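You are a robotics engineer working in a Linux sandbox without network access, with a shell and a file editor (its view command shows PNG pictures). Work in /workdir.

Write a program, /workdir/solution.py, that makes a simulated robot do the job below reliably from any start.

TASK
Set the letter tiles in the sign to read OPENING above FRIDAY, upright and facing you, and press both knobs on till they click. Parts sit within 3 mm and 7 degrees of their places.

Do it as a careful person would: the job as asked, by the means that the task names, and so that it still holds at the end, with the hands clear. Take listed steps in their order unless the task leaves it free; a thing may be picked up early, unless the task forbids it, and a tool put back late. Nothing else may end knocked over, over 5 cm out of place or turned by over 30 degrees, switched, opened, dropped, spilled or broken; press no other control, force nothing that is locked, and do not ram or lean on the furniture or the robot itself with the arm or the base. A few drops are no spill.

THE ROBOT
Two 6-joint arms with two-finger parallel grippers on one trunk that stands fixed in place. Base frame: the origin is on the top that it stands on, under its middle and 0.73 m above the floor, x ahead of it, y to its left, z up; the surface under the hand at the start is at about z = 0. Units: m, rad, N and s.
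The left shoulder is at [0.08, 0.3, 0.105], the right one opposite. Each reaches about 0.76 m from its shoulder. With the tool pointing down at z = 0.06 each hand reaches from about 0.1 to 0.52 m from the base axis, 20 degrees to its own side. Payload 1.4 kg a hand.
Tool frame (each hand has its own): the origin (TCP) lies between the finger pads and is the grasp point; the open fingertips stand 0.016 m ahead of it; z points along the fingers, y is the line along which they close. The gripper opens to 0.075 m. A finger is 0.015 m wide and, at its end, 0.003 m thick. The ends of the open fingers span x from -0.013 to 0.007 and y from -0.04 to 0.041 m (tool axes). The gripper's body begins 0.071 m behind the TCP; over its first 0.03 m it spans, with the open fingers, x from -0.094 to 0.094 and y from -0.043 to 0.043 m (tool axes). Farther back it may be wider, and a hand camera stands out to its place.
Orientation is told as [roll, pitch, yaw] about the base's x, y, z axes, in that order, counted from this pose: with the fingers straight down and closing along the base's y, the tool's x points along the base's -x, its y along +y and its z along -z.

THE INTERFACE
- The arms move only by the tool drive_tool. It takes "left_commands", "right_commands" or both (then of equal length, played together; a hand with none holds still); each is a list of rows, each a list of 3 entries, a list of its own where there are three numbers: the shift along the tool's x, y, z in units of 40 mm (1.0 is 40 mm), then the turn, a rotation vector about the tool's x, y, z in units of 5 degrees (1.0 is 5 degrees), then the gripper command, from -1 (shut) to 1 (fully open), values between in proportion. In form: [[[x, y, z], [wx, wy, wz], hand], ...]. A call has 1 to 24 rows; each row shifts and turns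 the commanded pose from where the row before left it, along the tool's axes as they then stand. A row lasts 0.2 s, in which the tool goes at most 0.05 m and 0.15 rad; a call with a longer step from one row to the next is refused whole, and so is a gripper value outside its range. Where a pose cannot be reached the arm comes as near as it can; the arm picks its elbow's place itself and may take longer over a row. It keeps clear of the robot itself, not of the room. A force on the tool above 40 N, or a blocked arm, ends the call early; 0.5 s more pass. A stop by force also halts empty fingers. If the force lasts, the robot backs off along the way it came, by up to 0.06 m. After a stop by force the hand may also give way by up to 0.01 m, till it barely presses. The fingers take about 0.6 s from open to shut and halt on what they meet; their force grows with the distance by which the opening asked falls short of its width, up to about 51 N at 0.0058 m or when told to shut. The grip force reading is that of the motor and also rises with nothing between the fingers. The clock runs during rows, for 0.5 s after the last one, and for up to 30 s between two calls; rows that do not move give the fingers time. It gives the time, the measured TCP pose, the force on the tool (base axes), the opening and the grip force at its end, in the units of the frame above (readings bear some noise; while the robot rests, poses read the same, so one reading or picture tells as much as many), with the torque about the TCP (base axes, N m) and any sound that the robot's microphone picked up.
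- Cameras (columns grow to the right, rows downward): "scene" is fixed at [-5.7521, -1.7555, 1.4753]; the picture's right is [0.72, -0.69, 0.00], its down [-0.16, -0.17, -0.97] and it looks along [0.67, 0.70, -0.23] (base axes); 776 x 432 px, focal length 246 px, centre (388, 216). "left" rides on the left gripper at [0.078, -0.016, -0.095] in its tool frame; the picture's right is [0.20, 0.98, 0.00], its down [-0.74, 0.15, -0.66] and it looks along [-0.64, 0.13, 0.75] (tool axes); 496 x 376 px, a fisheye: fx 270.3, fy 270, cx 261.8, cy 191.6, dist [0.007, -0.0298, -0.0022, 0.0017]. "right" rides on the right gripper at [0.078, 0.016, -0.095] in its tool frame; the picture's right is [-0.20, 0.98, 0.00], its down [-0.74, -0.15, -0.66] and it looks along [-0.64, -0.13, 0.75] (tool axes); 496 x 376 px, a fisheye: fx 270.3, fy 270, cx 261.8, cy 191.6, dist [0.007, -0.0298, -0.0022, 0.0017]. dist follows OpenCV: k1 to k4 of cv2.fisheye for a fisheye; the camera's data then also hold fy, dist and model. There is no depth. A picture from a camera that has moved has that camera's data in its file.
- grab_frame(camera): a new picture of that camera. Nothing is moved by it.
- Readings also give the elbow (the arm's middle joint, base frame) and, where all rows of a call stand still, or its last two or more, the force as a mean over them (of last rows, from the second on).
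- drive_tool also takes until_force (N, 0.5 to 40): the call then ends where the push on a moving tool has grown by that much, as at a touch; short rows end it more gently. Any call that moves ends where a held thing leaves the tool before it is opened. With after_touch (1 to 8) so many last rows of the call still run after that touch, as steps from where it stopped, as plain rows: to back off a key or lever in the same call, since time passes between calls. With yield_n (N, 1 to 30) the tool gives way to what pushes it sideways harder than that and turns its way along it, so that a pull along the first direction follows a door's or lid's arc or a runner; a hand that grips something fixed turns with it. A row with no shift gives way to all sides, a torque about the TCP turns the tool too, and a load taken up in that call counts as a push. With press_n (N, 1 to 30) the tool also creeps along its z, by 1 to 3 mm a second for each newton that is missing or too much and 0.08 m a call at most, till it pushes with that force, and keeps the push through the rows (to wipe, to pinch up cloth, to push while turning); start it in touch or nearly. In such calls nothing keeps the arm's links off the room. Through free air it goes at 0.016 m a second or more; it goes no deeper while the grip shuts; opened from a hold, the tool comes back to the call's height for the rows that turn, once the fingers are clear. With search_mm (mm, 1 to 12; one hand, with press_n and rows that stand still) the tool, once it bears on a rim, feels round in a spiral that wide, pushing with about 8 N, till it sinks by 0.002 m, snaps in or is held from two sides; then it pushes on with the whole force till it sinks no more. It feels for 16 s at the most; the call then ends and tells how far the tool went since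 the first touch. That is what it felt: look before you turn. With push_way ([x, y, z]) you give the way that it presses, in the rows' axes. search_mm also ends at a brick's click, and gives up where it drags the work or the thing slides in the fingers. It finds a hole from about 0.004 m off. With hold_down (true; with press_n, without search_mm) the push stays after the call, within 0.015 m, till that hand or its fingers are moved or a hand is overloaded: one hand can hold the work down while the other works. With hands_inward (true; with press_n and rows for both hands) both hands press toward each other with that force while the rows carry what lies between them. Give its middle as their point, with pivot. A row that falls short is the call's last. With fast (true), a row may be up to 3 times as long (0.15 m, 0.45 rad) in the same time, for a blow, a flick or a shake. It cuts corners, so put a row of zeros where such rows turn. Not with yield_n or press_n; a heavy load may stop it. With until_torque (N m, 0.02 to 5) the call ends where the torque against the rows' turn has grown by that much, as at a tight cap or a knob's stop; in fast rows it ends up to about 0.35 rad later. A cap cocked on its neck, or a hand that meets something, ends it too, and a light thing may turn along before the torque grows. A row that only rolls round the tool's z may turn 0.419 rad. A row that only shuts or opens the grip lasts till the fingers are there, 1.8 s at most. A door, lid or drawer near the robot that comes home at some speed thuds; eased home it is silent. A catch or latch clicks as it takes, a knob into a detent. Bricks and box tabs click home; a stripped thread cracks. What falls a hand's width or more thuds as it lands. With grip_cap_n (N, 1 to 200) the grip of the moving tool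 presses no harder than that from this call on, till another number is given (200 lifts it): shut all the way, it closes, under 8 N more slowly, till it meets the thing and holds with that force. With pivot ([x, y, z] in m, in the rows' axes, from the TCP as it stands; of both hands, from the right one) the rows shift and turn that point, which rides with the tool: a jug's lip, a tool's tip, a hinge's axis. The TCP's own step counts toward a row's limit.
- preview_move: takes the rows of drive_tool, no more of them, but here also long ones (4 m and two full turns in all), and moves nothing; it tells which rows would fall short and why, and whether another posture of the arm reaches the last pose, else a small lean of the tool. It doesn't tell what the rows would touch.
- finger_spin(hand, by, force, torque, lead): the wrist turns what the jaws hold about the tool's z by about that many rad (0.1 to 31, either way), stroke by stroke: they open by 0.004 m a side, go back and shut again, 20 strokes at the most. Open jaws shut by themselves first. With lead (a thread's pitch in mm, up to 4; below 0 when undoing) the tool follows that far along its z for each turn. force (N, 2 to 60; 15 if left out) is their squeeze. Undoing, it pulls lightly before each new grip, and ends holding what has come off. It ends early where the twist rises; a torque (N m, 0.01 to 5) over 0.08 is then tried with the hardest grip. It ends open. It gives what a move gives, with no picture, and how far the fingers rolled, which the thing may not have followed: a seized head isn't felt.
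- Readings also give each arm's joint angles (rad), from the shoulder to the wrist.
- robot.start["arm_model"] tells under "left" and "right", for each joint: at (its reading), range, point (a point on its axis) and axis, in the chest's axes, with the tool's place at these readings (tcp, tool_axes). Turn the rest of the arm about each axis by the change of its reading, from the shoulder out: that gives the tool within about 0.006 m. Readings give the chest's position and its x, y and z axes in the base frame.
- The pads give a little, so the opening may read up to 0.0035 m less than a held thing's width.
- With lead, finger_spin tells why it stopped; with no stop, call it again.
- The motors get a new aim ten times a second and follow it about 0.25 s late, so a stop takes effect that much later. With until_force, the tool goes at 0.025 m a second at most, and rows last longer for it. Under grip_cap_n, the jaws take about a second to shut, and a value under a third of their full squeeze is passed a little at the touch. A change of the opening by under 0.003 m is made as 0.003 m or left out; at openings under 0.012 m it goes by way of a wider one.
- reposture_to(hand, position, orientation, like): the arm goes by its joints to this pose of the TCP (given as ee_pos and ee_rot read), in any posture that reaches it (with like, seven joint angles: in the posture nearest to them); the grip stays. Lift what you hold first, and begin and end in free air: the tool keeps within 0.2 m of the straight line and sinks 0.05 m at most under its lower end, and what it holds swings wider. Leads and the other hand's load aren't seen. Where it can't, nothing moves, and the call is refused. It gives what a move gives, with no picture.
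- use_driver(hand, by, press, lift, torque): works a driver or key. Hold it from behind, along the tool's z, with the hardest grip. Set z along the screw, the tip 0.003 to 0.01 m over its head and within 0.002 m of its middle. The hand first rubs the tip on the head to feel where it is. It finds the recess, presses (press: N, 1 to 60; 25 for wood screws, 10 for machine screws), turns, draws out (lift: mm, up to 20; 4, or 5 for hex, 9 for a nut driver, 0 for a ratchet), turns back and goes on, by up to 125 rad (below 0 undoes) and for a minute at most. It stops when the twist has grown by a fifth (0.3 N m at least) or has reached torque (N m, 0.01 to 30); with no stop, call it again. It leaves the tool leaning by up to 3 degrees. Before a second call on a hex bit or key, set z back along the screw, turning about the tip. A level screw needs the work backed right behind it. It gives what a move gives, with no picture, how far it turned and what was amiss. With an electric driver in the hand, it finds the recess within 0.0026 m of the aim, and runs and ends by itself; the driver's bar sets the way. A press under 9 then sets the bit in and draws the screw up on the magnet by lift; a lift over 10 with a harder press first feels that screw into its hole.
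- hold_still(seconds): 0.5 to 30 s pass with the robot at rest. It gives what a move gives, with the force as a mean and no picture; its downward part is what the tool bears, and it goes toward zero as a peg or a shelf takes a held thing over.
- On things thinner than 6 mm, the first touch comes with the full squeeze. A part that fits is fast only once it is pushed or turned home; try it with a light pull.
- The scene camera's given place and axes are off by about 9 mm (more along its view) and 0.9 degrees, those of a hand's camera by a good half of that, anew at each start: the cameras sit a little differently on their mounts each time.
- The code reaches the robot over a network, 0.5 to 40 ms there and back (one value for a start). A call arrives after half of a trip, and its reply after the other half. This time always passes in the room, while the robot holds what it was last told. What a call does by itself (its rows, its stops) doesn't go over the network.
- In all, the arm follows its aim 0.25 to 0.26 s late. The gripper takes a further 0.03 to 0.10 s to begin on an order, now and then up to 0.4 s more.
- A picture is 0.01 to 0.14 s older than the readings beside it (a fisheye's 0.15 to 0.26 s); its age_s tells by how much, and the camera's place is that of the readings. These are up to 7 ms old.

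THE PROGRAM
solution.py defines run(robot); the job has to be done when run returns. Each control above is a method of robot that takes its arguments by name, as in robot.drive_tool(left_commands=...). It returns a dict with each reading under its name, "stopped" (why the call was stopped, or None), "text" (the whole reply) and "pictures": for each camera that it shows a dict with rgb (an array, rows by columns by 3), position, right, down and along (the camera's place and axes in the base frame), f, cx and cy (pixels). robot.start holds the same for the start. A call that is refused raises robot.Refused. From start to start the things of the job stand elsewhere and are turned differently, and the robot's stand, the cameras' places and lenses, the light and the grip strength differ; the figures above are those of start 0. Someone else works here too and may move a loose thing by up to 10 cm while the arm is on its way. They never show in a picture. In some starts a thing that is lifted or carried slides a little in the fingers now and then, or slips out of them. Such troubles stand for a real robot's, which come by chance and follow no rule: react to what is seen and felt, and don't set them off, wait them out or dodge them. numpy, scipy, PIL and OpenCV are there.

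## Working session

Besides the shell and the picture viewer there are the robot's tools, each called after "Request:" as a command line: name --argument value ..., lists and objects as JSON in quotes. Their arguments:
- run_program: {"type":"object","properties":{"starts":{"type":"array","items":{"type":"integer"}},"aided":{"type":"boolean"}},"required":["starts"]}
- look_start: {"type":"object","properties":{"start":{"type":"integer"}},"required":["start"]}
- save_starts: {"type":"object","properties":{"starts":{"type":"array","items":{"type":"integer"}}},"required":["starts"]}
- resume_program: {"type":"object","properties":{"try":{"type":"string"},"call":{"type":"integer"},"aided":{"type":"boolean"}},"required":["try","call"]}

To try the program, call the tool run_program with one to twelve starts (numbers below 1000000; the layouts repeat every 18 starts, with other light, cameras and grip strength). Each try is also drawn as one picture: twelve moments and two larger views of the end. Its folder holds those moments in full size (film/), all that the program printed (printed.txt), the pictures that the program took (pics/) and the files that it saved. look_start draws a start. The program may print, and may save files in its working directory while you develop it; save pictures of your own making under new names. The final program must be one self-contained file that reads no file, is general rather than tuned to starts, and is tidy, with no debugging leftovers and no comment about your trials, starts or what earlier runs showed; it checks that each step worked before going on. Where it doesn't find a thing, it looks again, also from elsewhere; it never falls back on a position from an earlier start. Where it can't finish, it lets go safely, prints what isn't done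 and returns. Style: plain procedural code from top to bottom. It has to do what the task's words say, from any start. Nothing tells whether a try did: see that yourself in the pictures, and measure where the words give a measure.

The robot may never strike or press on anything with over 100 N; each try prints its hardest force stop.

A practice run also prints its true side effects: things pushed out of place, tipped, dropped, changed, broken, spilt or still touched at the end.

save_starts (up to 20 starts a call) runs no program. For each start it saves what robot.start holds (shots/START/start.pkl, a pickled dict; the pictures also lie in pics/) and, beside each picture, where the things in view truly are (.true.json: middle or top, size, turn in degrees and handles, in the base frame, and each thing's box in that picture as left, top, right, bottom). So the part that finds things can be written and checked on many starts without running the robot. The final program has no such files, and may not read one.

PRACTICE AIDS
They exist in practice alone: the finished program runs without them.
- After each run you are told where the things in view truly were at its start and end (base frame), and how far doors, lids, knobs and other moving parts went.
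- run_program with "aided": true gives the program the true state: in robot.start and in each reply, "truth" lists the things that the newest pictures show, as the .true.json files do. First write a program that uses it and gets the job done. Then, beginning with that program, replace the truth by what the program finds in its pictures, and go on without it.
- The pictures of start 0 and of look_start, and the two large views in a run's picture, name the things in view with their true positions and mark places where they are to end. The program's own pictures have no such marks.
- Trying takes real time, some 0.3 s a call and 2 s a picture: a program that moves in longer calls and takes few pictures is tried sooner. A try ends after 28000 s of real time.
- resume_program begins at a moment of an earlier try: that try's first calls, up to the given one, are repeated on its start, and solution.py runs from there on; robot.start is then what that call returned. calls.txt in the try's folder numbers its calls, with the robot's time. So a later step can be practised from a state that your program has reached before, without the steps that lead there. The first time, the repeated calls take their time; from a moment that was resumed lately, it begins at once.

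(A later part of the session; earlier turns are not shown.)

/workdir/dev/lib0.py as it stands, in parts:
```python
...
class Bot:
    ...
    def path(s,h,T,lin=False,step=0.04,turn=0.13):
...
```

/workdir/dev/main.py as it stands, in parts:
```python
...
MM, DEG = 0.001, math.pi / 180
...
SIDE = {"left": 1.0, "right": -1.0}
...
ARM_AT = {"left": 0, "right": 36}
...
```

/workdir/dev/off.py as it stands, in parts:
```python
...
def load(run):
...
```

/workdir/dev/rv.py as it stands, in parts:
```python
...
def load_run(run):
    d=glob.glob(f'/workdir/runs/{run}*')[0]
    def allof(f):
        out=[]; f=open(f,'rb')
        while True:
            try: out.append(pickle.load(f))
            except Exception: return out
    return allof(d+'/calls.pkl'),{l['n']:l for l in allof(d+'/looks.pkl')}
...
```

```bash
cd /workdir/dev; cat ../src/p6_room.py; cat st.py; python3 - <<'EOF'
from rv import *
for run,ns in (('020_start139',range(208,237)),('020_start144',range(168,184))):
    calls,looks=load_run(run)
    for n in ns:
        r=calls[n][2]
        if 'right_ee_pos' in r: print(n,r['right_ee_pos'],np.round(np.delete(r['right_joint angles'],2)/DEG),r['right_wrist_force'],r['right_wrist_torque'],[l for l in r['text'].splitlines() if 'lean' in l or 'reach' in l])
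EOF
```

```text
# ---------------------------------------------------------------- keeping clear

def finger_balls():
    """One finger as balls (x, y, z, radius), its inner face at y = 0."""
    depths = [16, -4.5, -36.3, -57]
    balls = []
    for z in (14.5, 11, 7, 3, -2, -7, -13, -20, -28, -38, -50):
        far, near, inner, outer = (np.interp(-z, np.negative(depths), v) for v in
                                   ([-5.5, -24.3, -55.2, -70], [5.9, 4.1, 5.3, 9], [0, 0.6, 3.2, 1], [2.6, 6.9, 18.3, 31]))
        r = (outer - inner) / 2
        balls += [(x, inner + r, z, r) for x in np.linspace(far + r, near - r, 2 + int((near - far) / max(8, 2 * r)))]
    return np.array(balls) * MM


FINGER_BALLS = finger_balls()
BODY_BALLS = np.array([(x, y, -83, 18) for x in (-78, -55, -32, -10) for y in (-31, -10, 10, 31)]
                      + [(-44, 0, z, 33) for z in (-115, -140)] + [(84, 0, -102, 9), (50, 0, -118, 12)]) * MM
TILE_BALLS = np.array([(0, y, z, 4.5) for y in (-18.5, -9, 0, 9, 18.5) for z in (3.5, 12, 22, 33, 44, 54, 62.5)]) * MM
KNOB_BALLS = np.array([(0, 0, 0, 12.5), (0, 0, -16, 10.5)]) * MM


def block(T, xs, ys, zs):
    """An obstacle: a box given in millimetres in frame T, as its pose and half sizes."""
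    spans = np.array([xs, ys, zs]) * MM
    return T @ shift(*spans.mean(1)), np.ptp(spans, axis=1) / 2


def fixture_blocks(name):
    T = fixture_pose(name)
    if name == "drawing":
        return [block(T @ shift(-0.096, 0, 0) @ frame(ry(34.8 * DEG)), (0, 60), (-212, 212), (0, 323))]
    blocks = [block(T, *np.transpose([part.points.min(0), part.points.max(0)]) / MM) for part in FIXTURES[name][:2]]
    if name == "sign":
        blocks += [block(T, (x - 8.5, x + 8.5), (y - 8.5, y + 8.5), (12, z + 12)) for x, y, z in POSTS]
    for row in SIGN_ROWS if name == "sign" else HOLDER_ROWS.get(name, []):
        x, _, z = row[0]
        wall = SIGN_WALL if name == "sign" else HOLDER_WALL
        blocks.append(block(T, (x - 9.5, x + 9.5), (row[-1][1] - 27, row[0][1] + 27), (z, z + wall)))
    return blocks


def part_block(part, pose):
    return block(pose, *((-4.5, 4.5), (-22, 22), (0, 66)) if part.shape is TILE else ((-11, 11), (-11, 11), (-24, 12)))


def as_room(blocks):
    poses, halves = (np.array(v) for v in zip(*blocks))
    return Record(middles=poses[:, :3, 3], axes=poses[:, :3, :3], halves=halves)


def table_blocks(without=()):
    """What stands on the table: the robot's trunk and feet, the fixtures and the parts."""
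    blocks = [block(np.eye(4), (-140, -20), (-60, 60), (0, 700))]
    blocks += [block(shift(*foot(hand)), (-45, 45), (-45, 45), (0, 160)) for hand in SIDE]
    for name in sorted(W.found):
        blocks += fixture_blocks(name)
    return blocks + [part_block(part, pose_of(part)) for part in W.parts
                     if part.where in ("seated", "loose") and not any(part is other for other in without)]


def obstacles(hand, without=(), more=(), other=HOME):
    """All that a hand must not touch: the table, what stands on it, and the other arm at these joint angles."""
    blocks = [block(np.eye(4), (-2000, 2000), (-2000, 2000), (-100, 0))] + table_blocks(without) + list(more)
    joints, tool = chain(OTHER[hand], other)
    for a, b in zip(joints, joints[1:]):
        z = unit(b - a)
        x = unit(np.cross((0.01, 1, 0), z))
        blocks.append(block(frame(np.transpose([x, np.cross(z, x), z]), a), (-55, 55), (-55, 55), (-50, norm(b - a) / MM + 50)))
    return as_room(blocks + [block(tool, (-130, 110), (-80, 80), (-200, 25))])


def clearance(room, points):
    """How far each point is from the nearest obstacle."""
    off = np.abs((points[None] - room.middles[:, None]) @ room.axes) - room.halves[:, None]
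    return norm(off.clip(0, None)).min(0)


def hand_balls(hand, opening):
    fingers = [FINGER_BALLS * (1, k, 1, 1) + (0, k * opening / 2, 0, 0) for k in (-1, 1)]
    return np.concatenate(fingers + [BODY_BALLS, [(0.084, -SIDE[hand] * 0.016, -0.102, 0.021)]])


def part_balls(part, pose):
    balls = TILE_BALLS if part.shape is TILE else KNOB_BALLS
    return np.c_[carry(pose, balls[:, :3]), balls[:, 3]]


def gap(room, T, balls):
    """The least distance from some balls, given in frame T, to the obstacles."""
    points = carry(T, balls[:, :3])
    middle = points.mean(0)
    off = np.abs(np.einsum("mk,mkj->mj", middle - room.middles, room.axes)) - room.halves
    near = norm(off.clip(0, None)) < (norm(points - middle) + balls[:, 3]).max() + 0.04
    if not near.any():
        return 0.04
    off = np.abs((points[None] - room.middles[near, None]) @ room.axes[near]) - room.halves[near, None]
    return min(0.04, (norm(off.clip(0, None)) + off.max(-1).clip(None, 0) - balls[:, 3]).min())


def arm_gap(room, hand, q, balls):
    """The least distance from the arm and all it carries to the obstacles and to its own upper arm."""
    (shoulder, elbow, bend, wrist), tool = chain(hand, q)
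    outboard = np.cross(rz(-SIDE[hand] * q[0])[:, 1], unit(bend - wrist))
    links = np.array([(*point, 0.048) for point in (wrist, bend, (bend + elbow) / 2, elbow)]
                     + [(*(wrist + 0.054 * outboard), 0.044), (*(bend + 0.04 * outboard), 0.044)])
    points, way = carry(tool, balls[:, :3]) - shoulder, unit(elbow - shoulder)
    own = (norm(points - np.outer((points @ way).clip(0, UPPER), way)) - balls[:, 3]).min() - 0.045
    return min(own, gap(room, np.eye(4), links), gap(room, true_pose(hand, q), balls))


def column(hand, T, pivot, axis, heights, slack=3 * DEG):
    """Tool poses straight above T, each leaning about the axis through the pivot as little as the arm's reach asks.

    The list ends where the reach does.
    """
    toward = np.cross(axis, UP) @ (foot(hand) - pivot)
    poses, lean = [], 0.0
    for height in heights:
        while lean < 42 * DEG:
            pose = shift(*(pivot + height * UP)) @ frame(rot(axis * math.copysign(lean, toward))) @ shift(*-pivot) @ T
            if spare(joints_for(hand, pose)) > slack:
                poses.append(pose)
                break
            lean += 2 * DEG
        else:
            break
    return poses


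"""Restore planning state from a run's look."""
from rv import *
def restore(run,n):
    calls,looks=load_run(run); n=max(k for k in looks if k<=n)
    pic=pic_of(calls,looks,n); W.costs={}; W.misses=[]
    rep=[c[2] for c in calls[:n+1] if isinstance(c[2],dict) and 'left_joint angles' in c[2]][-1]
    W.q={h:np.delete(rep[h+'_joint angles'],2) for h in SIDE}; W.opening={h:rep[h+'_opening'] for h in SIDE}; W.grip=dict(W.opening)
    W.command={h:W.q[h].copy() for h in SIDE}
    W.table=np.ones((len(GRID_X),len(GRID_Y)))
    for p in W.parts: p.failed=[]; p.gripped=p.pose; p.letter=p.name[-1] if p.name.startswith('tile') else None
    W.knobs=[p for p in W.parts if p.shape is KNOB]; W.tiles=[p for p in W.parts if p.shape is TILE]
    return calls,looks,pic
def parked(): W.q={h:HOME.copy() for h in SIDE}
def plan_view(marks=(),k=700):
    im=np.full((int(0.8*k),int(1.7*k),3),255,np.uint8)
    def px(p): return (int((0.85-p[1])*k),int((0.72-p[0])*k))
    for T,h in table_blocks():
        pts=carry(T,np.array([(a,b,c) for a in(-1,1) for b in(-1,1) for c in(-1,1)])*h)
        cv2.polylines(im,[cv2.convexHull(np.int32([px(p) for p in pts]))],True,(0,0,0),1)
    for p,c in marks: cv2.circle(im,px(p),3,c,-1)
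    return im
209 [0.4607, -0.6253, 0.1439] [-39.  48.  33.  78. 104.  55.] [-3.2, 2.6, -2.3] [0.03, 0.02, -0.01] []
211 [0.4816, -0.6306, 0.119] [-37.  55.  26.  78. 107.  56.] [-5.2, 3.2, 1.6] [-0.07, -0.04, 0.04] []
213 [0.4831, -0.6289, 0.2173] [-36.  45.  25.  75. 107.  56.] [-4.1, 1.9, -1.1] [-0.02, -0.03, 0.04] []
214 [0.4937, -0.6371, 0.1409] [-34.  57.  19.  78. 116.  57.] [-2.9, 3.0, -0.1] [-0.11, -0.19, 0.01] []
217 [0.4684, -0.6355, 0.141] [-35.  51.  30.  76. 115.  54.] [3.4, -2.0, 1.8] [-0.02, 0.05, -0.03] []
220 [0.4793, -0.632, 0.1331] [-33.  54.  27.  77. 119.  58.] [-3.1, 2.1, 5.9] [0.0, -0.08, 0.08] []
222 [0.4735, -0.6283, 0.2085] [-33.  47.  25.  78. 120.  58.] [-2.9, 2.0, -1.3] [-0.01, -0.11, 0.03] []
223 [0.4644, -0.6287, 0.1398] [-39.  50.  31.  77. 104.  56.] [0.9, -1.3, 1.6] [0.0, 0.02, -0.04] []
225 [0.4668, -0.6242, 0.1276] [-37.  49.  34.  76. 106.  56.] [-5.0, 2.4, 4.9] [0.01, -0.1, 0.05] []
227 [0.4597, -0.6189, 0.1863] [-37.  42.  35.  76. 107.  56.] [3.5, -2.4, 2.1] [0.02, -0.01, 0.03] []
228 [0.4759, -0.6318, 0.1522] [-34.  51.  26.  78. 116.  58.] [-4.3, 2.5, -1.8] [-0.05, -0.16, 0.07] []
231 [0.4788, -0.634, 0.2156] [-34.  47.  22.  77. 117.  58.] [-2.8, 1.8, -1.6] [-0.1, -0.13, 0.07] []
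232 [0.3989, -0.5731, 0.1469] [-42.  14.  88.  45.  74. -32.] [2.6, -2.1, 0.4] [0.02, 0.07, -0.08] []
234 [0.458, -0.6214, 0.144] [-38.  49.  31.  79. 104.  55.] [-3.6, 2.2, -2.9] [-0.01, -0.05, 0.06] []
236 [0.4632, -0.6216, 0.1344] [-38.  48.  34.  77. 104.  56.] [3.0, -1.6, 0.5] [0.02, 0.06, 0.01] []
168 [0.3854, -0.4662, 0.2058] [-29.  18.  64.  83.  96.  43.] [-2.5, 0.7, -1.7] [0.03, -0.08, 0.02] []
169 [0.3668, -0.6531, 0.156] [-50.  39.  45.  81. 100.  67.] [-3.1, 2.7, -1.8] [-0.08, -0.14, 0.01] []
171 [0.3647, -0.6514, 0.1446] [-50.  39.  46.  82. 100.  68.] [-0.4, -0.4, 0.7] [-0.1, -0.11, 0.04] []
173 [0.3632, -0.6474, 0.1326] [-49.  37.  53.  77. 102.  67.] [2.1, -2.4, 9.0] [0.17, 0.12, 0.02] []
175 [0.3695, -0.6498, 0.1984] [-49.  35.  43.  82. 101.  67.] [2.8, -3.9, 0.7] [-0.07, 0.0, -0.02] []
176 [0.3663, -0.6522, 0.1562] [-47.  38.  47.  81. 111.  70.] [-0.5, -0.2, 1.1] [0.0, -0.06, 0.05] []
178 [0.3618, -0.6463, 0.1056] [-46.  34.  64.  69. 111.  70.] [3.5, -3.3, 2.1] [0.03, 0.0, 0.03] []
180 [0.3677, -0.6451, 0.1087] [-46.  34.  64.  69. 110.  70.] [3.1, -3.4, 2.0] [0.0, 0.03, -0.01] []
181 [0.3685, -0.6455, 0.11] [-46.  34.  64.  68. 110.  70.] [3.6, -2.7, 1.0] [-0.02, 0.09, 0.03] []
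183 [0.3683, -0.6552, 0.2129] [-47.  34.  42.  82. 108.  69.] [1.2, -1.8, -1.0] [-0.22, -0.18, -0.02] []
```

```bash
cd /workdir/dev; python3 rv.py 020_start139 "[210,212,216,221,226,235]" o
```

```text
(no output)
```

View /tmp/v.png

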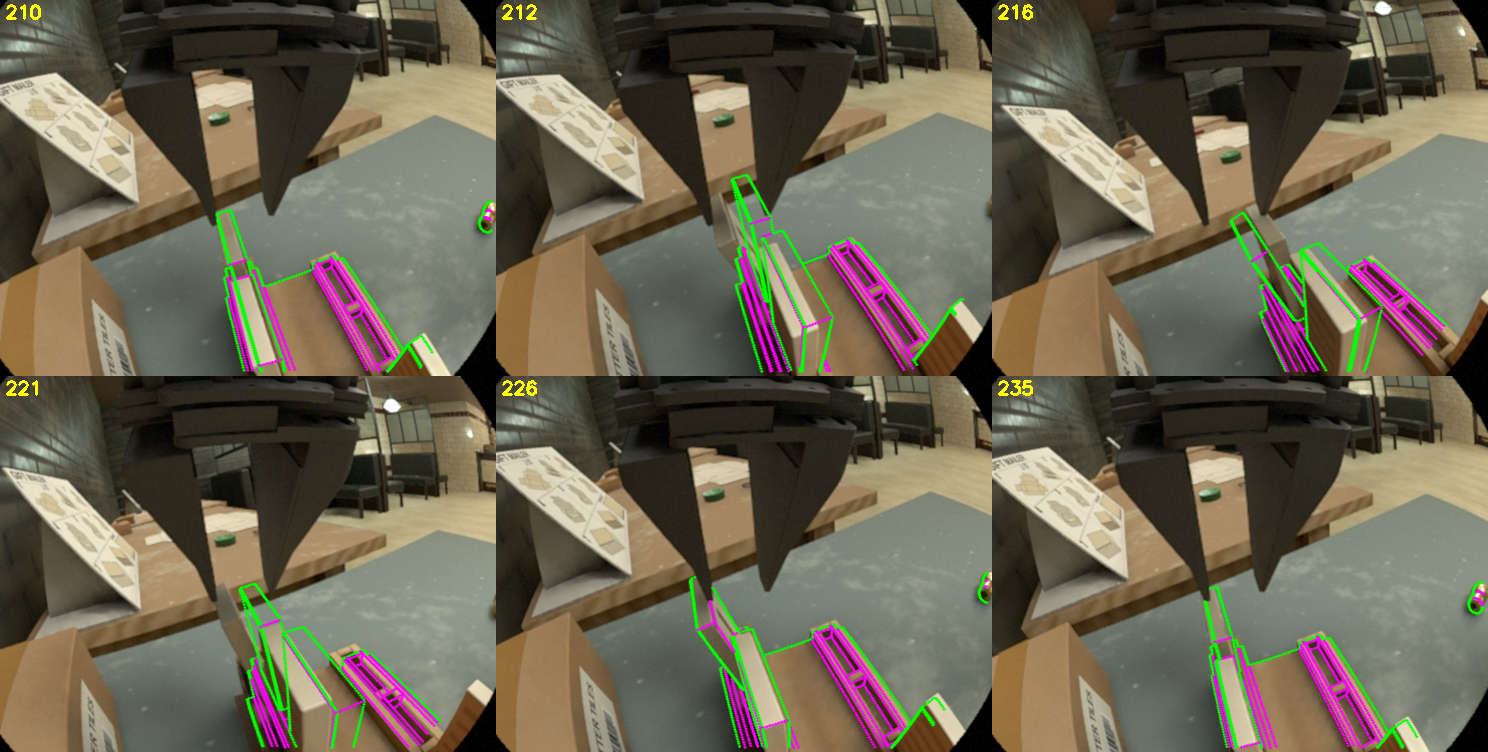

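```bash
cd /workdir/dev; cat harness.py | head -70; cat > t48.py <<'EOF'
from rv import *
import os
for d in sorted(glob.glob('/workdir/runs/018_start*')+glob.glob('/workdir/runs/020_start*')):
    run=os.path.basename(d)
    if not os.path.exists(d+'/looks.pkl'): continue
    f=open(d+'/looks.pkl','rb'); L=[]
    while True:
        try: L.append(pickle.load(f))
        except Exception: break
    for h in SIDE:
        A=np.array([np.r_[l['q'],l['lag']]/DEG for l in L if l['hand']==h])
        if not len(A): continue
        A=A[np.argsort(-(A[:,3]+A[:,9]))[:5]]
        print(run,h[0],'off %.1f'%(L[-1]['state'][ARM_AT[h]+3]/DEG),' | '.join('%.0f %.0f %.1f %+.1f'%(a[1],a[2],a[3],a[9]) for a in A))
EOF
python3 t48.py
```

```text
"""Runs dev/main.py with logging."""
import sys,pickle,time,traceback,copy,importlib
sys.path.insert(0,'/workdir/dev')
import numpy as np, cv2
import main
np.set_printoptions(suppress=True,precision=1,linewidth=200,floatmode='fixed')
def fmt(a):
    if isinstance(a,(float,np.floating)): return f'{a:.2f}'
    if isinstance(a,(list,np.ndarray)): return '['+' '.join(f'{v:.1f}' if abs(np.asarray(a)).max()>1.0 else f'{v:.2f}' for v in np.ravel(a))+']'
    return str(a)
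class Wrap:
    def __init__(s,robot):
        s.r=robot; s.start=robot.start; s.Refused=robot.Refused; s.n=0; s.f=open('calls.pkl','wb'); s.truth=None
        pickle.dump(('start',{},{k:v for k,v in robot.start.items() if k!='pictures'}),s.f)
    def __getattr__(s,name):
        def call(**k):
            s.n+=1; t0=time.time()
            try: r=getattr(s.r,name)(**k)
            except s.Refused as e:
                pickle.dump((name,k,('refused',str(e))),s.f); main.note('REFUSED',name,str(e)[:300]); raise
            q={a:b for a,b in r.items() if a!='pictures'}; q['real']=time.time()-t0
            if name=='grab_frame':
                q['png']=cv2.imencode('.png',np.asarray(r['pictures'][k['camera']]['rgb']))[1]; s.truth=r.get('truth')
            elif r.get('stopped') or 'leant' in r['text'] or any('out of reach' in a or 'sound' in a or 'heard' in a for a in r): main.note('REPLY',r.get('stopped'),[(a,r[a]) for a in r if 'out of reach' in a or 'sound' in a or 'heard' in a].__repr__())
            pickle.dump((name,k,q),s.f); s.f.flush()
            return r
        return call
def install(robot,job=None):
    log=open('log.txt','w'); looks=open('looks.pkl','wb')
    def note(*a):
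        log.write(f'{robot.n:4d} '+' '.join(map(fmt,a))+'\n'); log.flush()
    def say(*a):
        note('PRINT',*a)
        if 'Not done' in a[0] or 'is set' in a[0]: print(*a)
    main.note=note; main.print=say
    look0=main.look
    def look(hand,*a):
        pic=look0(hand,*a); W=main.W
        pickle.dump(dict(n=robot.n,hand=hand,q=pic.q,lag=pic.lag,opening=pic.opening,state=W.state,cov=W.cov.astype(np.float32),mount=W.mount,found=set(W.found),camera=pic.camera,truth=robot.truth,
            fits={k:(v.M,v.good,v.strain,v.count,v.agrees,v.info) for k,v in pic.fits.items() if v},
            parts=[(p.name,p.shape is main.TILE,p.where,getattr(p,'seat',None) and p.seat.name,p.pose.copy()) for p in W.parts]),looks); looks.flush()
        return pic
    main.look=look
    t=time.time()
    try: (job or main.run)(robot)
    except Exception:
        tb=traceback.format_exc(); note(tb); print(tb[-700:])
    print('calls',robot.n,'real',round(time.time()-t),'cpu',round(time.process_time()))
def run(robot,job=None): install(Wrap(robot),job)
018_start126 l off 3.1 46 50 80.1 +1.1 | 44 53 78.8 +1.3 | 45 52 77.8 +0.7 | 47 50 77.5 +0.0 | 41 42 73.0 -0.1
018_start126 r off 5.4 -4 93 85.9 +1.9 | -5 93 86.1 +0.8 | 32 56 81.6 +5.3 | -1 89 85.8 +1.0 | 32 57 82.4 +4.3
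018_start127 l off 1.7 55 31 86.9 +0.9 | 56 32 86.7 +0.2 | 41 57 86.1 +0.4 | 4 86 85.8 +0.4 | 40 58 85.9 +0.2
018_start127 r off 1.9 17 69 85.6 +0.9 | 11 78 83.6 +0.9 | 37 39 84.4 +0.1 | 40 46 79.6 +0.6 | 15 78 78.0 +0.4
018_start128 l off 3.2 49 20 83.1 +3.4 | 40 43 85.0 +0.6 | 21 63 83.8 +0.8 | -7 106 84.7 -0.5 | -42 120 83.7 -0.4
018_start128 r off -5.9 -7 106 86.5 +0.3 | 47 46 87.9 -1.1 | -7 107 85.9 +0.5 | 47 50 85.8 +0.5 | 3 88 86.1 -0.1
018_start129 l off 1.0 41 44 86.0 +1.1 | 31 59 85.1 +1.7 | 21 63 85.4 +1.1 | 29 93 84.7 +1.3 | 40 59 84.4 +1.5
018_start129 r off 1.5 33 86 86.5 +0.9 | 1 88 86.1 +0.7 | 10 79 86.0 +0.6 | 21 63 85.1 +1.1 | -1 92 84.5 +0.9
018_start131 l off -1.0 -10 109 85.6 +0.4 | 31 61 85.3 +0.5 | -14 112 85.1 +0.3 | 35 61 84.7 +0.6 | 46 36 84.3 +1.0
018_start131 r off 0.9 32 87 86.1 +0.9 | 49 45 85.4 +1.4 | 49 45 85.2 +0.8 | 29 64 85.2 +0.5 | -9 106 85.0 +0.5
018_start133 l off 2.8 29 93 86.8 +1.0 | 29 94 86.8 +1.0 | 30 92 86.1 +1.7 | 26 95 84.0 +1.2 | 49 26 84.3 +0.9
018_start133 r off 4.1 -4 92 85.5 +0.6 | 1 88 85.4 +0.5 | -1 90 85.5 +0.4 | -3 92 86.0 -0.4 | 21 63 84.8 +0.7
018_start134 l off -0.4 32 50 84.0 +1.3 | 42 58 81.9 +0.3 | 45 37 79.4 +0.4 | 49 42 77.5 +0.9 | 41 61 78.3 -0.2
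018_start134 r off -0.3 -3 92 86.0 +0.5 | 16 70 85.9 +0.3 | -2 91 85.9 +0.3 | 10 80 85.2 +0.9 | 4 94 84.7 +1.3
018_start135 l off -4.3 48 34 84.6 +1.6 | 53 33 84.4 +1.4 | 48 32 87.1 -1.4 | 9 91 85.1 +0.6 | 48 34 83.5 +1.2
018_start135 r off -2.5 35 74 86.3 +1.5 | 35 74 86.6 +0.9 | 30 79 86.0 +1.2 | -1 92 86.2 +1.0 | -7 108 86.1 +0.9
018_start136 l off -2.5 28 96 87.1 +0.7 | -6 99 87.1 +0.4 | -6 97 86.6 +0.6 | 33 88 86.1 +0.4 | -16 107 85.9 +0.6
018_start136 r off -1.1 15 72 85.7 +1.3 | 4 92 85.8 +1.1 | -2 92 85.4 +0.8 | 4 92 85.4 +0.8 | -4 94 85.2 +0.9
018_start138 l off 5.6 30 49 85.1 +1.1 | 29 52 85.1 +1.0 | 45 34 86.4 -0.5 | 45 34 85.1 +0.0 | 53 34 84.3 -0.4
018_start138 r off 1.6 33 81 86.2 +1.7 | 34 80 86.9 +0.5 | 42 80 86.2 +0.6 | -24 108 86.0 +0.7 | -51 129 87.0 -0.6
020_start130 l off 0.6 37 46 85.1 +0.6 | 19 63 84.9 +0.6 | 22 69 80.3 +1.4 | 27 62 81.1 -0.2 | 42 30 80.6 -0.1
020_start130 r off 3.6 50 38 82.6 +5.2 | -1 87 86.3 +0.9 | 44 38 83.2 +3.7 | 21 60 85.4 +1.4 | -9 105 86.3 +0.5
020_start132 l off 1.6 40 46 87.0 -0.3 | -1 88 85.5 +1.1 | -10 106 85.5 +0.7 | -4 92 85.4 +0.7 | 6 92 84.7 +0.9
020_start132 r off 1.2 46 22 84.6 +1.7 | 36 47 84.2 +1.0 | 37 56 76.3 +1.0 | 44 39 75.9 +0.3 | 45 26 74.9 +0.6
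020_start136 l off -3.1 -19 107 85.6 +0.7 | -19 108 85.3 +0.4 | -19 108 84.8 +0.6 | -9 109 83.8 +0.8 | -9 109 83.4 +0.9
020_start136 r off -1.0 22 105 85.7 +2.1 | 20 106 86.5 +1.1 | 14 71 86.2 +0.9 | -5 93 86.0 +0.9 | -10 106 85.7 +0.8
020_start137 l off 0.4 51 42 85.8 +2.1 | 51 42 86.4 +0.8 | 29 63 86.2 +0.4 | 47 29 86.4 -0.1 | 22 106 84.2 +2.0
020_start137 r off -4.1 54 39 85.9 +1.9 | 7 91 85.2 +1.1 | 29 61 85.6 +0.6 | 24 78 85.3 +0.6 | 32 61 85.6 +0.2
020_start139 l off -0.6 8 94 85.4 +0.7 | 45 33 84.1 +0.7 | 31 51 83.6 +0.3 | 44 36 80.9 -0.4 | 50 39 78.9 +1.2
020_start139 r off 3.3 -3 89 87.8 -0.7 | 41 43 83.4 +3.3 | 41 44 83.5 +2.9 | 14 72 87.0 -0.7 | -4 92 85.5 +0.7
020_start140 l off 0.9 39 45 85.7 +0.9 | 28 53 85.0 +0.6 | 12 78 84.4 +1.1 | 36 54 84.7 +0.8 | 29 62 84.3 +1.0
020_start140 r off -0.0 39 67 86.7 +1.1 | 25 102 85.6 +2.1 | 25 101 85.8 +1.1 | 40 66 86.0 +0.6 | 45 25 85.3 +0.8
020_start141 l off -0.8 3 94 85.7 +1.0 | -8 105 85.8 +0.8 | 5 91 85.8 +0.7 | 45 48 85.8 +0.4 | 45 48 85.8 +0.4
020_start141 r off 1.4 53 37 85.2 +1.3 | 39 44 85.9 +0.6 | 7 95 85.7 +0.7 | 60 34 85.2 +1.2 | 46 23 85.8 -0.7
020_start142 l off 1.3 8 77 86.1 +0.7 | 37 53 85.3 +0.9 | 38 44 85.1 +1.1 | 29 51 85.8 +0.3 | 21 76 85.0 +0.6
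020_start142 r off 2.8 14 70 85.9 +0.1 | 33 43 83.4 +0.1 | 19 63 84.0 -1.1 | 42 28 83.3 -0.8 | 47 28 82.6 -0.6
020_start144 l off 2.7 46 51 80.7 +1.9 | 44 54 78.3 +1.3 | 47 49 79.3 -0.6 | 42 37 77.5 +0.7 | 48 49 77.0 +0.5
020_start144 r off 5.3 -8 94 87.3 +0.5 | 32 57 82.0 +4.5 | -8 92 85.6 +0.9 | 14 69 84.3 +2.1 | 7 78 84.8 +1.5
020_start145 l off 1.6 12 76 86.2 +0.7 | 30 59 85.4 +0.9 | 23 69 85.4 +0.9 | 38 45 85.9 -0.0 | 32 54 85.0 +0.8
020_start145 r off 2.0 23 106 85.8 +2.1 | 22 106 86.7 +0.7 | 49 25 87.2 -0.5 | 45 38 85.4 +1.0 | 36 39 84.4 +1.0
020_start146 l off 3.3 -6 105 86.1 -0.2 | 20 62 84.7 +0.8 | 53 24 82.2 +2.7 | 39 43 82.8 -0.2 | -6 107 81.9 -0.8
020_start146 r off -5.7 28 69 85.8 +0.9 | 9 91 85.9 +0.8 | 14 88 85.9 +0.7 | -8 107 85.7 +0.7 | 8 91 85.1 +1.0
```

```bash
cd /workdir; ls; wc -l src/*.py; cat src/p1_base.py
```

```text
dev
pics
runs
shots
solution.py
src
src_bak_016
src_bak_017
src_bak_018
src_bak_020
start0
v
   167 src/p1_base.py
   103 src/p2_shapes.py
   185 src/p3_vision.py
   153 src/p4_filter.py
   118 src/p5_find.py
   129 src/p6_room.py
   397 src/p7_move.py
   175 src/p7s_survey.py
   114 src/p7t_loose.py
   112 src/p8_plan.py
   266 src/p9_tiles.py
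   380 src/p9k_knobs.py
   118 src/pz_run.py
  2417 total
"""Set the letter tiles in the sign to read OPENING above FRIDAY and press both knobs on.

The hand cameras find the sign, the holders, the tiles and the knobs by fitting their shapes to the
pictures. The same fits teach a filter how far each arm is from where it reads. Every pick and
every insertion is aimed by a fresh picture and checked by another.
"""
import itertools
import math
from types import SimpleNamespace as Record

import cv2
import numpy as np
from scipy.ndimage import correlate1d, gaussian_filter, gaussian_filter1d, maximum_filter
from scipy.optimize import linear_sum_assignment
from scipy.spatial import ConvexHull

MM, DEG = 0.001, math.pi / 180
WORDS = ("OPENING", "FRIDAY")
SIDE = {"left": 1.0, "right": -1.0}
OTHER = {"left": "right", "right": "left"}
UP = np.array([0.0, 0.0, 1.0])
W = Record()  # all that is known about the robot and the table; run() fills it


class Trouble(Exception):
    """A step did not work; the caller looks again and tries anew."""


# ---------------------------------------------------------------- rigid motions

def rx(a):
    c, s = math.cos(a), math.sin(a)
    return np.array([[1, 0, 0], [0, c, -s], [0, s, c]])


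def ry(a):
    c, s = math.cos(a), math.sin(a)
    return np.array([[c, 0, s], [0, 1, 0], [-s, 0, c]])


def rz(a):
    c, s = math.cos(a), math.sin(a)
    return np.array([[c, -s, 0], [s, c, 0], [0, 0, 1]])


def rot(vector):
    return cv2.Rodrigues(np.array(vector, float))[0]


def rotvec(R):
    axis = np.array([R[2, 1] - R[1, 2], R[0, 2] - R[2, 0], R[1, 0] - R[0, 1]]) / 2
    sine, cosine = norm(axis), (R[0, 0] + R[1, 1] + R[2, 2] - 1) / 2
    if cosine < -0.9:
        return cv2.Rodrigues(np.array(R))[0].ravel()
    return axis * (math.atan2(sine, cosine) / sine if sine > 1e-12 else 1)


def frame(R=np.eye(3), p=(0, 0, 0)):
    T = np.eye(4)
    T[:3, :3], T[:3, 3] = R, p
    return T


def shift(x, y, z):
    return frame(p=(x, y, z))


def inv(T):
    return frame(T[:3, :3].T, -T[:3, :3].T @ T[:3, 3])


def carry(T, points):
    return np.asarray(points) @ T[:3, :3].T + T[:3, 3]


def exp6(v):
    return frame(rot(v[:3]), v[3:6])


def log6(T):
    return np.concatenate([rotvec(T[:3, :3]), T[:3, 3]])


def norm(v):
    return np.sqrt(np.sum(np.square(v), axis=-1))


def unit(v):
    return v / (norm(v)[..., None] + 1e-12)


def wrap(angle):
    return (angle + math.pi) % (2 * math.pi) - math.pi


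def spread(turn, move):
    """Covariance of a pose from its standard deviations in degrees and millimetres."""
    return np.diag(np.r_[np.ones(3) * turn * DEG, np.ones(3) * move * MM] ** 2)


# ---------------------------------------------------------------- the arm

DOWN = np.diag([-1.0, 1.0, -1.0])
UPPER, FORE, WRIST, HAND, ASIDE = 0.264, math.hypot(0.245, 0.06), 0.0741, 0.1661, 0.044
ELBOW_ZERO = math.pi / 2 + math.atan2(0.06, 0.245)
LOWEST = np.array([-2.583, -1.535, 0.035, -1.535, 0.035, -2.059])
HIGHEST = np.array([3.019, 2.059, 3.054, 1.535, 3.106, 2.059])
HOME = np.array([-30, -10, 90, 82, 90, 0]) * DEG  # raised and swung outward


def foot(hand):
    return np.array([0.06, SIDE[hand] * 0.3, 0.0])


def chain(hand, q):
    """The places of shoulder, elbow and both wrist joints, and the tool's pose."""
    side = SIDE[hand]
    R = rz(-side * q[0])
    rise = ELBOW_ZERO - q[1] - q[2]
    shoulder = foot(hand) + R @ (0.02, 0, 0.105)
    elbow = shoulder + R @ (UPPER * math.sin(q[1]), 0, UPPER * math.cos(q[1]))
    bend = elbow + R @ (FORE * math.cos(rise), 0, FORE * math.sin(rise))
    R = R @ ry(q[1] + q[2] + q[3] - math.pi)
    wrist = bend - WRIST * R[:, 2]
    R = R @ rx(side * (q[4] - math.pi / 2)) @ rz(side * q[5]) @ DOWN
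    return (shoulder, elbow, bend, wrist), frame(R, wrist + HAND * R[:, 2] + ASIDE * R[:, 0])


def forward(hand, q):
    return chain(hand, q)[1]


def inverse(hand, T):
    """Joint angles for a tool pose; None where the arm is too short."""
    side = SIDE[hand]
    wrist = T[:3, 3] - HAND * T[:3, 2] - ASIDE * T[:3, 0] - foot(hand)
    swing = math.atan2(wrist[1], wrist[0])
    R = rz(-swing) @ T[:3, :3] @ DOWN
    pitch = math.atan2(R[0, 2], R[2, 2])
    lean = math.asin(min(1, max(-1, -R[1, 2])))
    out = math.hypot(wrist[0], wrist[1]) - 0.02 + WRIST * math.sin(pitch)
    up = wrist[2] - 0.105 + WRIST * math.cos(pitch)
    span, slope = math.hypot(out, up), math.atan2(up, out)
    if not 0.03 < span < UPPER + FORE - 1e-4:
        return None
    q2 = math.pi / 2 - slope - math.acos((UPPER ** 2 + span ** 2 - FORE ** 2) / (2 * UPPER * span))
    q3 = ELBOW_ZERO - q2 - slope + math.acos((FORE ** 2 + span ** 2 - UPPER ** 2) / (2 * FORE * span))
    return np.array([-side * swing, q2, q3, pitch + math.pi - q2 - q3, side * lean + math.pi / 2,
                     side * math.atan2(R[1, 0], R[1, 1])])


def spare(q):
    """How far the joints are from their limits, and from folding the hand onto the shoulder."""
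    if q is None:
        return -1.0
    return min((q - LOWEST).min(), (HIGHEST - q).min(), q[2] - 14 * DEG, q[1] + 55 * DEG)


def tool_pose(p, heading=0.0, pitch=0.0):
    return frame(rz(heading) @ ry(-pitch) @ DOWN, p)


def read_pose(reply, hand):
    roll, pitch, yaw = reply[hand + "_ee_rot"]
    return frame(rz(yaw) @ ry(pitch) @ rx(roll) @ DOWN, reply[hand + "_ee_pos"])
```

```bash
cd /workdir; cat src/p4_filter.py; cat src/p6_room.py
```

```text
# ---------------------------------------------------------------- where arms and fixtures truly are

# For each arm: offsets of the joints, their sag and their play, the foot's pose, the hand's pose on the wrist,
# and a rest that changes from posture to posture.
OFFSET, SAG, PLAY, FOOT, FLANGE, REST = (slice(6 * k, 6 * k + 6) for k in range(6))
ARM_SPREAD = np.r_[[1.2 * DEG] + [2 * DEG] * 5, np.array([0, 1, 1, 3, 3, 0]) * DEG, [0.15 * DEG] * 6,
                   [0.6 * DEG] * 3, [8 * MM] * 3, [1 * DEG] * 3, [2 * MM] * 3, [0.4 * DEG] * 3, [1.8 * MM] * 3]
USUAL_PLAY = np.array([0.3, 0, 0, 0.1, 0.2, 0.2]) * DEG
FRICTION = np.array([0.5, 1.05, 1.05, 0.85, 0.7, 0.75]) * DEG
ARM_AT = {"left": 0, "right": 36}
FIXTURE_AT = {name: slice(72 + 3 * k, 75 + 3 * k) for k, name in enumerate(FIXTURES)}


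def reset_filter():
    W.state = np.zeros(72 + 3 * len(FIXTURES))
    W.cov = np.diag(np.r_[ARM_SPREAD, ARM_SPREAD, np.zeros(3 * len(FIXTURES))] ** 2)
    W.posture = {hand: np.zeros(6) for hand in SIDE}


def arm_state(hand, state=None):
    return (W.state if state is None else state)[ARM_AT[hand]:ARM_AT[hand] + 36]


def levers(hand, q, point=(-0.04, 0, -0.09)):
    """The lever that a weight at this point of the tool has on each joint; by default it is the hand's own."""
    joints, tool = chain(hand, q)
    arms = carry(tool, point) - np.array(joints)
    outward = rz(-SIDE[hand] * q[0])
    return np.r_[0, arms[:3] @ outward[:, 0], arms[3] @ outward[:, 1] * SIDE[hand], 0]


def joint_error(hand, q, lag, errors):
    """True less read joint angles; lag is the command's lead over the reading."""
    return errors[OFFSET] + errors[SAG] * levers(hand, q) * 4 - (USUAL_PLAY + errors[PLAY]) * np.clip(lag / FRICTION, -1, 1)


def true_pose(hand, q, lag=np.zeros(6), state=None):
    errors = arm_state(hand, state)
    tool = forward(hand, q + joint_error(hand, q, lag, errors))
    return exp6(errors[FOOT]) @ tool @ exp6(errors[FLANGE] + errors[REST])


def joints_for(hand, T):
    """The readings at which the tool truly has pose T; None where it is out of reach."""
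    errors = arm_state(hand)
    q = inverse(hand, inv(exp6(errors[FOOT])) @ T @ inv(exp6(errors[FLANGE] + errors[REST])))
    return None if q is None else q - joint_error(hand, q - errors[OFFSET], np.zeros(6), errors)


def fixture_pose(name, state=None):
    x, y, yaw = (W.state if state is None else state)[FIXTURE_AT[name]]
    return frame(rz(yaw), (x, y, 0))


def camera_pose(pic, state=None):
    return true_pose(pic.hand, pic.q, pic.lag, state) @ W.mount[pic.hand]


def age_rest(pic):
    """The unexplained rest of an arm's error is forgotten as the arm moves."""
    keep = 0.8 * math.exp(-norm(pic.q - W.posture[pic.hand]) / (25 * DEG))
    W.posture[pic.hand] = pic.q
    rest = ARM_AT[pic.hand] + np.arange(36)[REST]
    W.state[rest] *= keep
    W.cov[rest] *= keep
    W.cov[:, rest] *= keep
    W.cov[rest, rest] += (1 - keep ** 2) * ARM_SPREAD[REST] ** 2


def place_fixture(name, place, doubt):
    """Start afresh with a fixture's x, y and yaw."""
    at = FIXTURE_AT[name]
    W.state[at], W.cov[at], W.cov[:, at] = place, 0, 0
    W.cov[at, at] = np.diag([doubt, doubt, doubt / 0.2]) ** 2
    W.found.add(name)


def sensitivity(pic, pose_of):
    """A thing's expected pose in the camera, and how that changes with the filter's state."""
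    M = inv(camera_pose(pic)) @ pose_of(W.state)
    J = np.zeros((6, len(W.state)))
    for k in np.r_[ARM_AT[pic.hand]:ARM_AT[pic.hand] + 36, 72:len(W.state)]:
        state = W.state.copy()
        state[k] += 1e-5
        J[:, k] = log6(inv(camera_pose(pic, state) @ M) @ pose_of(state)) / 1e-5
    return M, J


def learn_height(hand, points, floor):
    """The lowest of these points of the tool rests on a floor: let the filter learn from it, if that is believable."""
    def height(state):
        return carry(true_pose(hand, W.q[hand], lag_of(hand), state), points)[:, 2].min() - floor

    error = height(W.state)
    if abs(error) < 10 * MM:
        J = np.array([height(W.state + 1e-5 * axis) - error for axis in np.eye(len(W.state))]) / 1e-5
        gain = W.cov @ J / (J @ W.cov @ J + (0.8 * MM) ** 2)
        W.state, W.cov = W.state - gain * error, W.cov - np.outer(gain, J @ W.cov)
    note("touched", error / MM)


def reach_for(solids, M, cov):
    """How many pixels a thing's edges may be off."""
    ends = np.concatenate([part.points for part in solids])
    pixels = project(carry(M, ends))
    ends, pixels = ends[in_view(pixels, -60)], pixels[in_view(pixels, -60)]
    if not len(ends):
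        return 0
    values, vectors = np.linalg.eigh(cov)
    moves = [norm(project(carry(M @ exp6(v), ends)) - pixels) for v in (vectors * np.sqrt(values.clip(0, None))).T]
    return 2 + 1.3 * np.median(norm(np.transpose(moves)))


def scenery(pic, without=()):
    """All known things as (solids, pose in the camera), but for those named."""
    view = inv(camera_pose(pic))
    things = [(pic.gripper, inv(W.mount[pic.hand]))]
    things += [(FIXTURES[name], view @ fixture_pose(name)) for name in sorted(W.found) if name not in without]
    for part in W.parts:
        if not any(part is other for other in without) and part.where in ("seated", "loose", pic.hand):
            things.append((part.shape, inv(W.mount[pic.hand]) @ part.pose if part.where == pic.hand else view @ pose_of(part)))
    return things


def pose_of(part):
    """Where a seated or loose part is."""
    return seat_pose(part.seat) @ part.pose if part.where == "seated" else part.pose


def seat_pose(seat):
    return fixture_pose(seat.fixture) @ shift(*seat.place)


def sight_fixture(pic, name, solids=None, least=0.45):
    """Fit a fixture to the picture and let the filter learn from it. Gives the fit; None where it isn't seen."""
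    solids = solids or FIXTURES[name]
    M, J = sensitivity(pic, lambda state: fixture_pose(name, state))
    cov = J @ W.cov @ J.T
    reach = reach_for(solids, M, cov)
    if not reach:
        return None
    seen = fit(pic, solids, M, cov + spread(0.15, 0.5), scenery(pic, [name]), reach)
    if seen.count < 40:
        return None
    seen.agrees = seen.good > least and seen.strain < 40
    if seen.agrees:
        gain = W.cov @ J.T
        W.state = W.state + gain @ seen.pull
        W.cov = W.cov - gain @ np.linalg.solve(np.eye(6) + seen.info @ (cov + spread(0.15, 0.5)), seen.info) @ gain.T
        W.cov = (W.cov + W.cov.T) / 2
    return seen


# ---------------------------------------------------------------- keeping clear

def finger_balls():
    """One finger as balls (x, y, z, radius), its inner face at y = 0."""
    depths = [16, -4.5, -36.3, -57]
    balls = []
    for z in (14.5, 11, 7, 3, -2, -7, -13, -20, -28, -38, -50):
        far, near, inner, outer = (np.interp(-z, np.negative(depths), v) for v in
                                   ([-5.5, -24.3, -55.2, -70], [5.9, 4.1, 5.3, 9], [0, 0.6, 3.2, 1], [2.6, 6.9, 18.3, 31]))
        r = (outer - inner) / 2
        balls += [(x, inner + r, z, r) for x in np.linspace(far + r, near - r, 2 + int((near - far) / max(8, 2 * r)))]
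    return np.array(balls) * MM


FINGER_BALLS = finger_balls()
BODY_BALLS = np.array([(x, y, -83, 18) for x in (-78, -55, -32, -10) for y in (-31, -10, 10, 31)]
                      + [(-44, 0, z, 33) for z in (-115, -140)] + [(84, 0, -102, 9), (50, 0, -118, 12)]) * MM
TILE_BALLS = np.array([(0, y, z, 4.5) for y in (-18.5, -9, 0, 9, 18.5) for z in (3.5, 12, 22, 33, 44, 54, 62.5)]) * MM
KNOB_BALLS = np.array([(0, 0, 0, 12.5), (0, 0, -16, 10.5)]) * MM


def block(T, xs, ys, zs):
    """An obstacle: a box given in millimetres in frame T, as its pose and half sizes."""
    spans = np.array([xs, ys, zs]) * MM
    return T @ shift(*spans.mean(1)), np.ptp(spans, axis=1) / 2


def fixture_blocks(name):
    T = fixture_pose(name)
    if name == "drawing":
        return [block(T @ shift(-0.096, 0, 0) @ frame(ry(34.8 * DEG)), (0, 60), (-212, 212), (0, 323))]
    blocks = [block(T, *np.transpose([part.points.min(0), part.points.max(0)]) / MM) for part in FIXTURES[name][:2]]
    if name == "sign":
        blocks += [block(T, (x - 8.5, x + 8.5), (y - 8.5, y + 8.5), (12, z + 12)) for x, y, z in POSTS]
    for row in SIGN_ROWS if name == "sign" else HOLDER_ROWS.get(name, []):
        x, _, z = row[0]
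        wall = SIGN_WALL if name == "sign" else HOLDER_WALL
        blocks.append(block(T, (x - 9.5, x + 9.5), (row[-1][1] - 27, row[0][1] + 27), (z, z + wall)))
    return blocks


def part_block(part, pose):
    return block(pose, *((-4.5, 4.5), (-22, 22), (0, 66)) if part.shape is TILE else ((-11, 11), (-11, 11), (-24, 12)))


def as_room(blocks):
    poses, halves = (np.array(v) for v in zip(*blocks))
    return Record(middles=poses[:, :3, 3], axes=poses[:, :3, :3], halves=halves)


def table_blocks(without=()):
    """What stands on the table: the robot's trunk and feet, the fixtures and the parts."""
    blocks = [block(np.eye(4), (-140, -20), (-60, 60), (0, 700))]
    blocks += [block(shift(*foot(hand)), (-45, 45), (-45, 45), (0, 160)) for hand in SIDE]
    for name in sorted(W.found):
        blocks += fixture_blocks(name)
    return blocks + [part_block(part, pose_of(part)) for part in W.parts
                     if part.where in ("seated", "loose") and not any(part is other for other in without)]


def obstacles(hand, without=(), more=(), other=HOME):
    """All that a hand must not touch: the table, what stands on it, and the other arm at these joint angles."""
    blocks = [block(np.eye(4), (-2000, 2000), (-2000, 2000), (-100, 0))] + table_blocks(without) + list(more)
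    joints, tool = chain(OTHER[hand], other)
    for a, b in zip(joints, joints[1:]):
        z = unit(b - a)
        x = unit(np.cross((0.01, 1, 0), z))
        blocks.append(block(frame(np.transpose([x, np.cross(z, x), z]), a), (-55, 55), (-55, 55), (-50, norm(b - a) / MM + 50)))
    return as_room(blocks + [block(tool, (-130, 110), (-80, 80), (-200, 25))])


def clearance(room, points):
    """How far each point is from the nearest obstacle."""
    off = np.abs((points[None] - room.middles[:, None]) @ room.axes) - room.halves[:, None]
    return norm(off.clip(0, None)).min(0)


def hand_balls(hand, opening):
    fingers = [FINGER_BALLS * (1, k, 1, 1) + (0, k * opening / 2, 0, 0) for k in (-1, 1)]
    return np.concatenate(fingers + [BODY_BALLS, [(0.084, -SIDE[hand] * 0.016, -0.102, 0.021)]])


def part_balls(part, pose):
    balls = TILE_BALLS if part.shape is TILE else KNOB_BALLS
    return np.c_[carry(pose, balls[:, :3]), balls[:, 3]]


def gap(room, T, balls):
    """The least distance from some balls, given in frame T, to the obstacles."""
    points = carry(T, balls[:, :3])
    middle = points.mean(0)
    off = np.abs(np.einsum("mk,mkj->mj", middle - room.middles, room.axes)) - room.halves
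    near = norm(off.clip(0, None)) < (norm(points - middle) + balls[:, 3]).max() + 0.04
    if not near.any():
        return 0.04
    off = np.abs((points[None] - room.middles[near, None]) @ room.axes[near]) - room.halves[near, None]
    return min(0.04, (norm(off.clip(0, None)) + off.max(-1).clip(None, 0) - balls[:, 3]).min())


def arm_gap(room, hand, q, balls):
    """The least distance from the arm and all it carries to the obstacles and to its own upper arm."""
    (shoulder, elbow, bend, wrist), tool = chain(hand, q)
    outboard = np.cross(rz(-SIDE[hand] * q[0])[:, 1], unit(bend - wrist))
    links = np.array([(*point, 0.048) for point in (wrist, bend, (bend + elbow) / 2, elbow)]
                     + [(*(wrist + 0.054 * outboard), 0.044), (*(bend + 0.04 * outboard), 0.044)])
    points, way = carry(tool, balls[:, :3]) - shoulder, unit(elbow - shoulder)
    own = (norm(points - np.outer((points @ way).clip(0, UPPER), way)) - balls[:, 3]).min() - 0.045
    return min(own, gap(room, np.eye(4), links), gap(room, true_pose(hand, q), balls))


def column(hand, T, pivot, axis, heights, slack=3 * DEG):
    """Tool poses straight above T, each leaning about the axis through the pivot as little as the arm's reach asks.

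    The list ends where the reach does.
    """
    toward = np.cross(axis, UP) @ (foot(hand) - pivot)
    poses, lean = [], 0.0
    for height in heights:
        while lean < 42 * DEG:
            pose = shift(*(pivot + height * UP)) @ frame(rot(axis * math.copysign(lean, toward))) @ shift(*-pivot) @ T
            if spare(joints_for(hand, pose)) > slack:
                poses.append(pose)
                break
            lean += 2 * DEG
        else:
            break
    return poses
```

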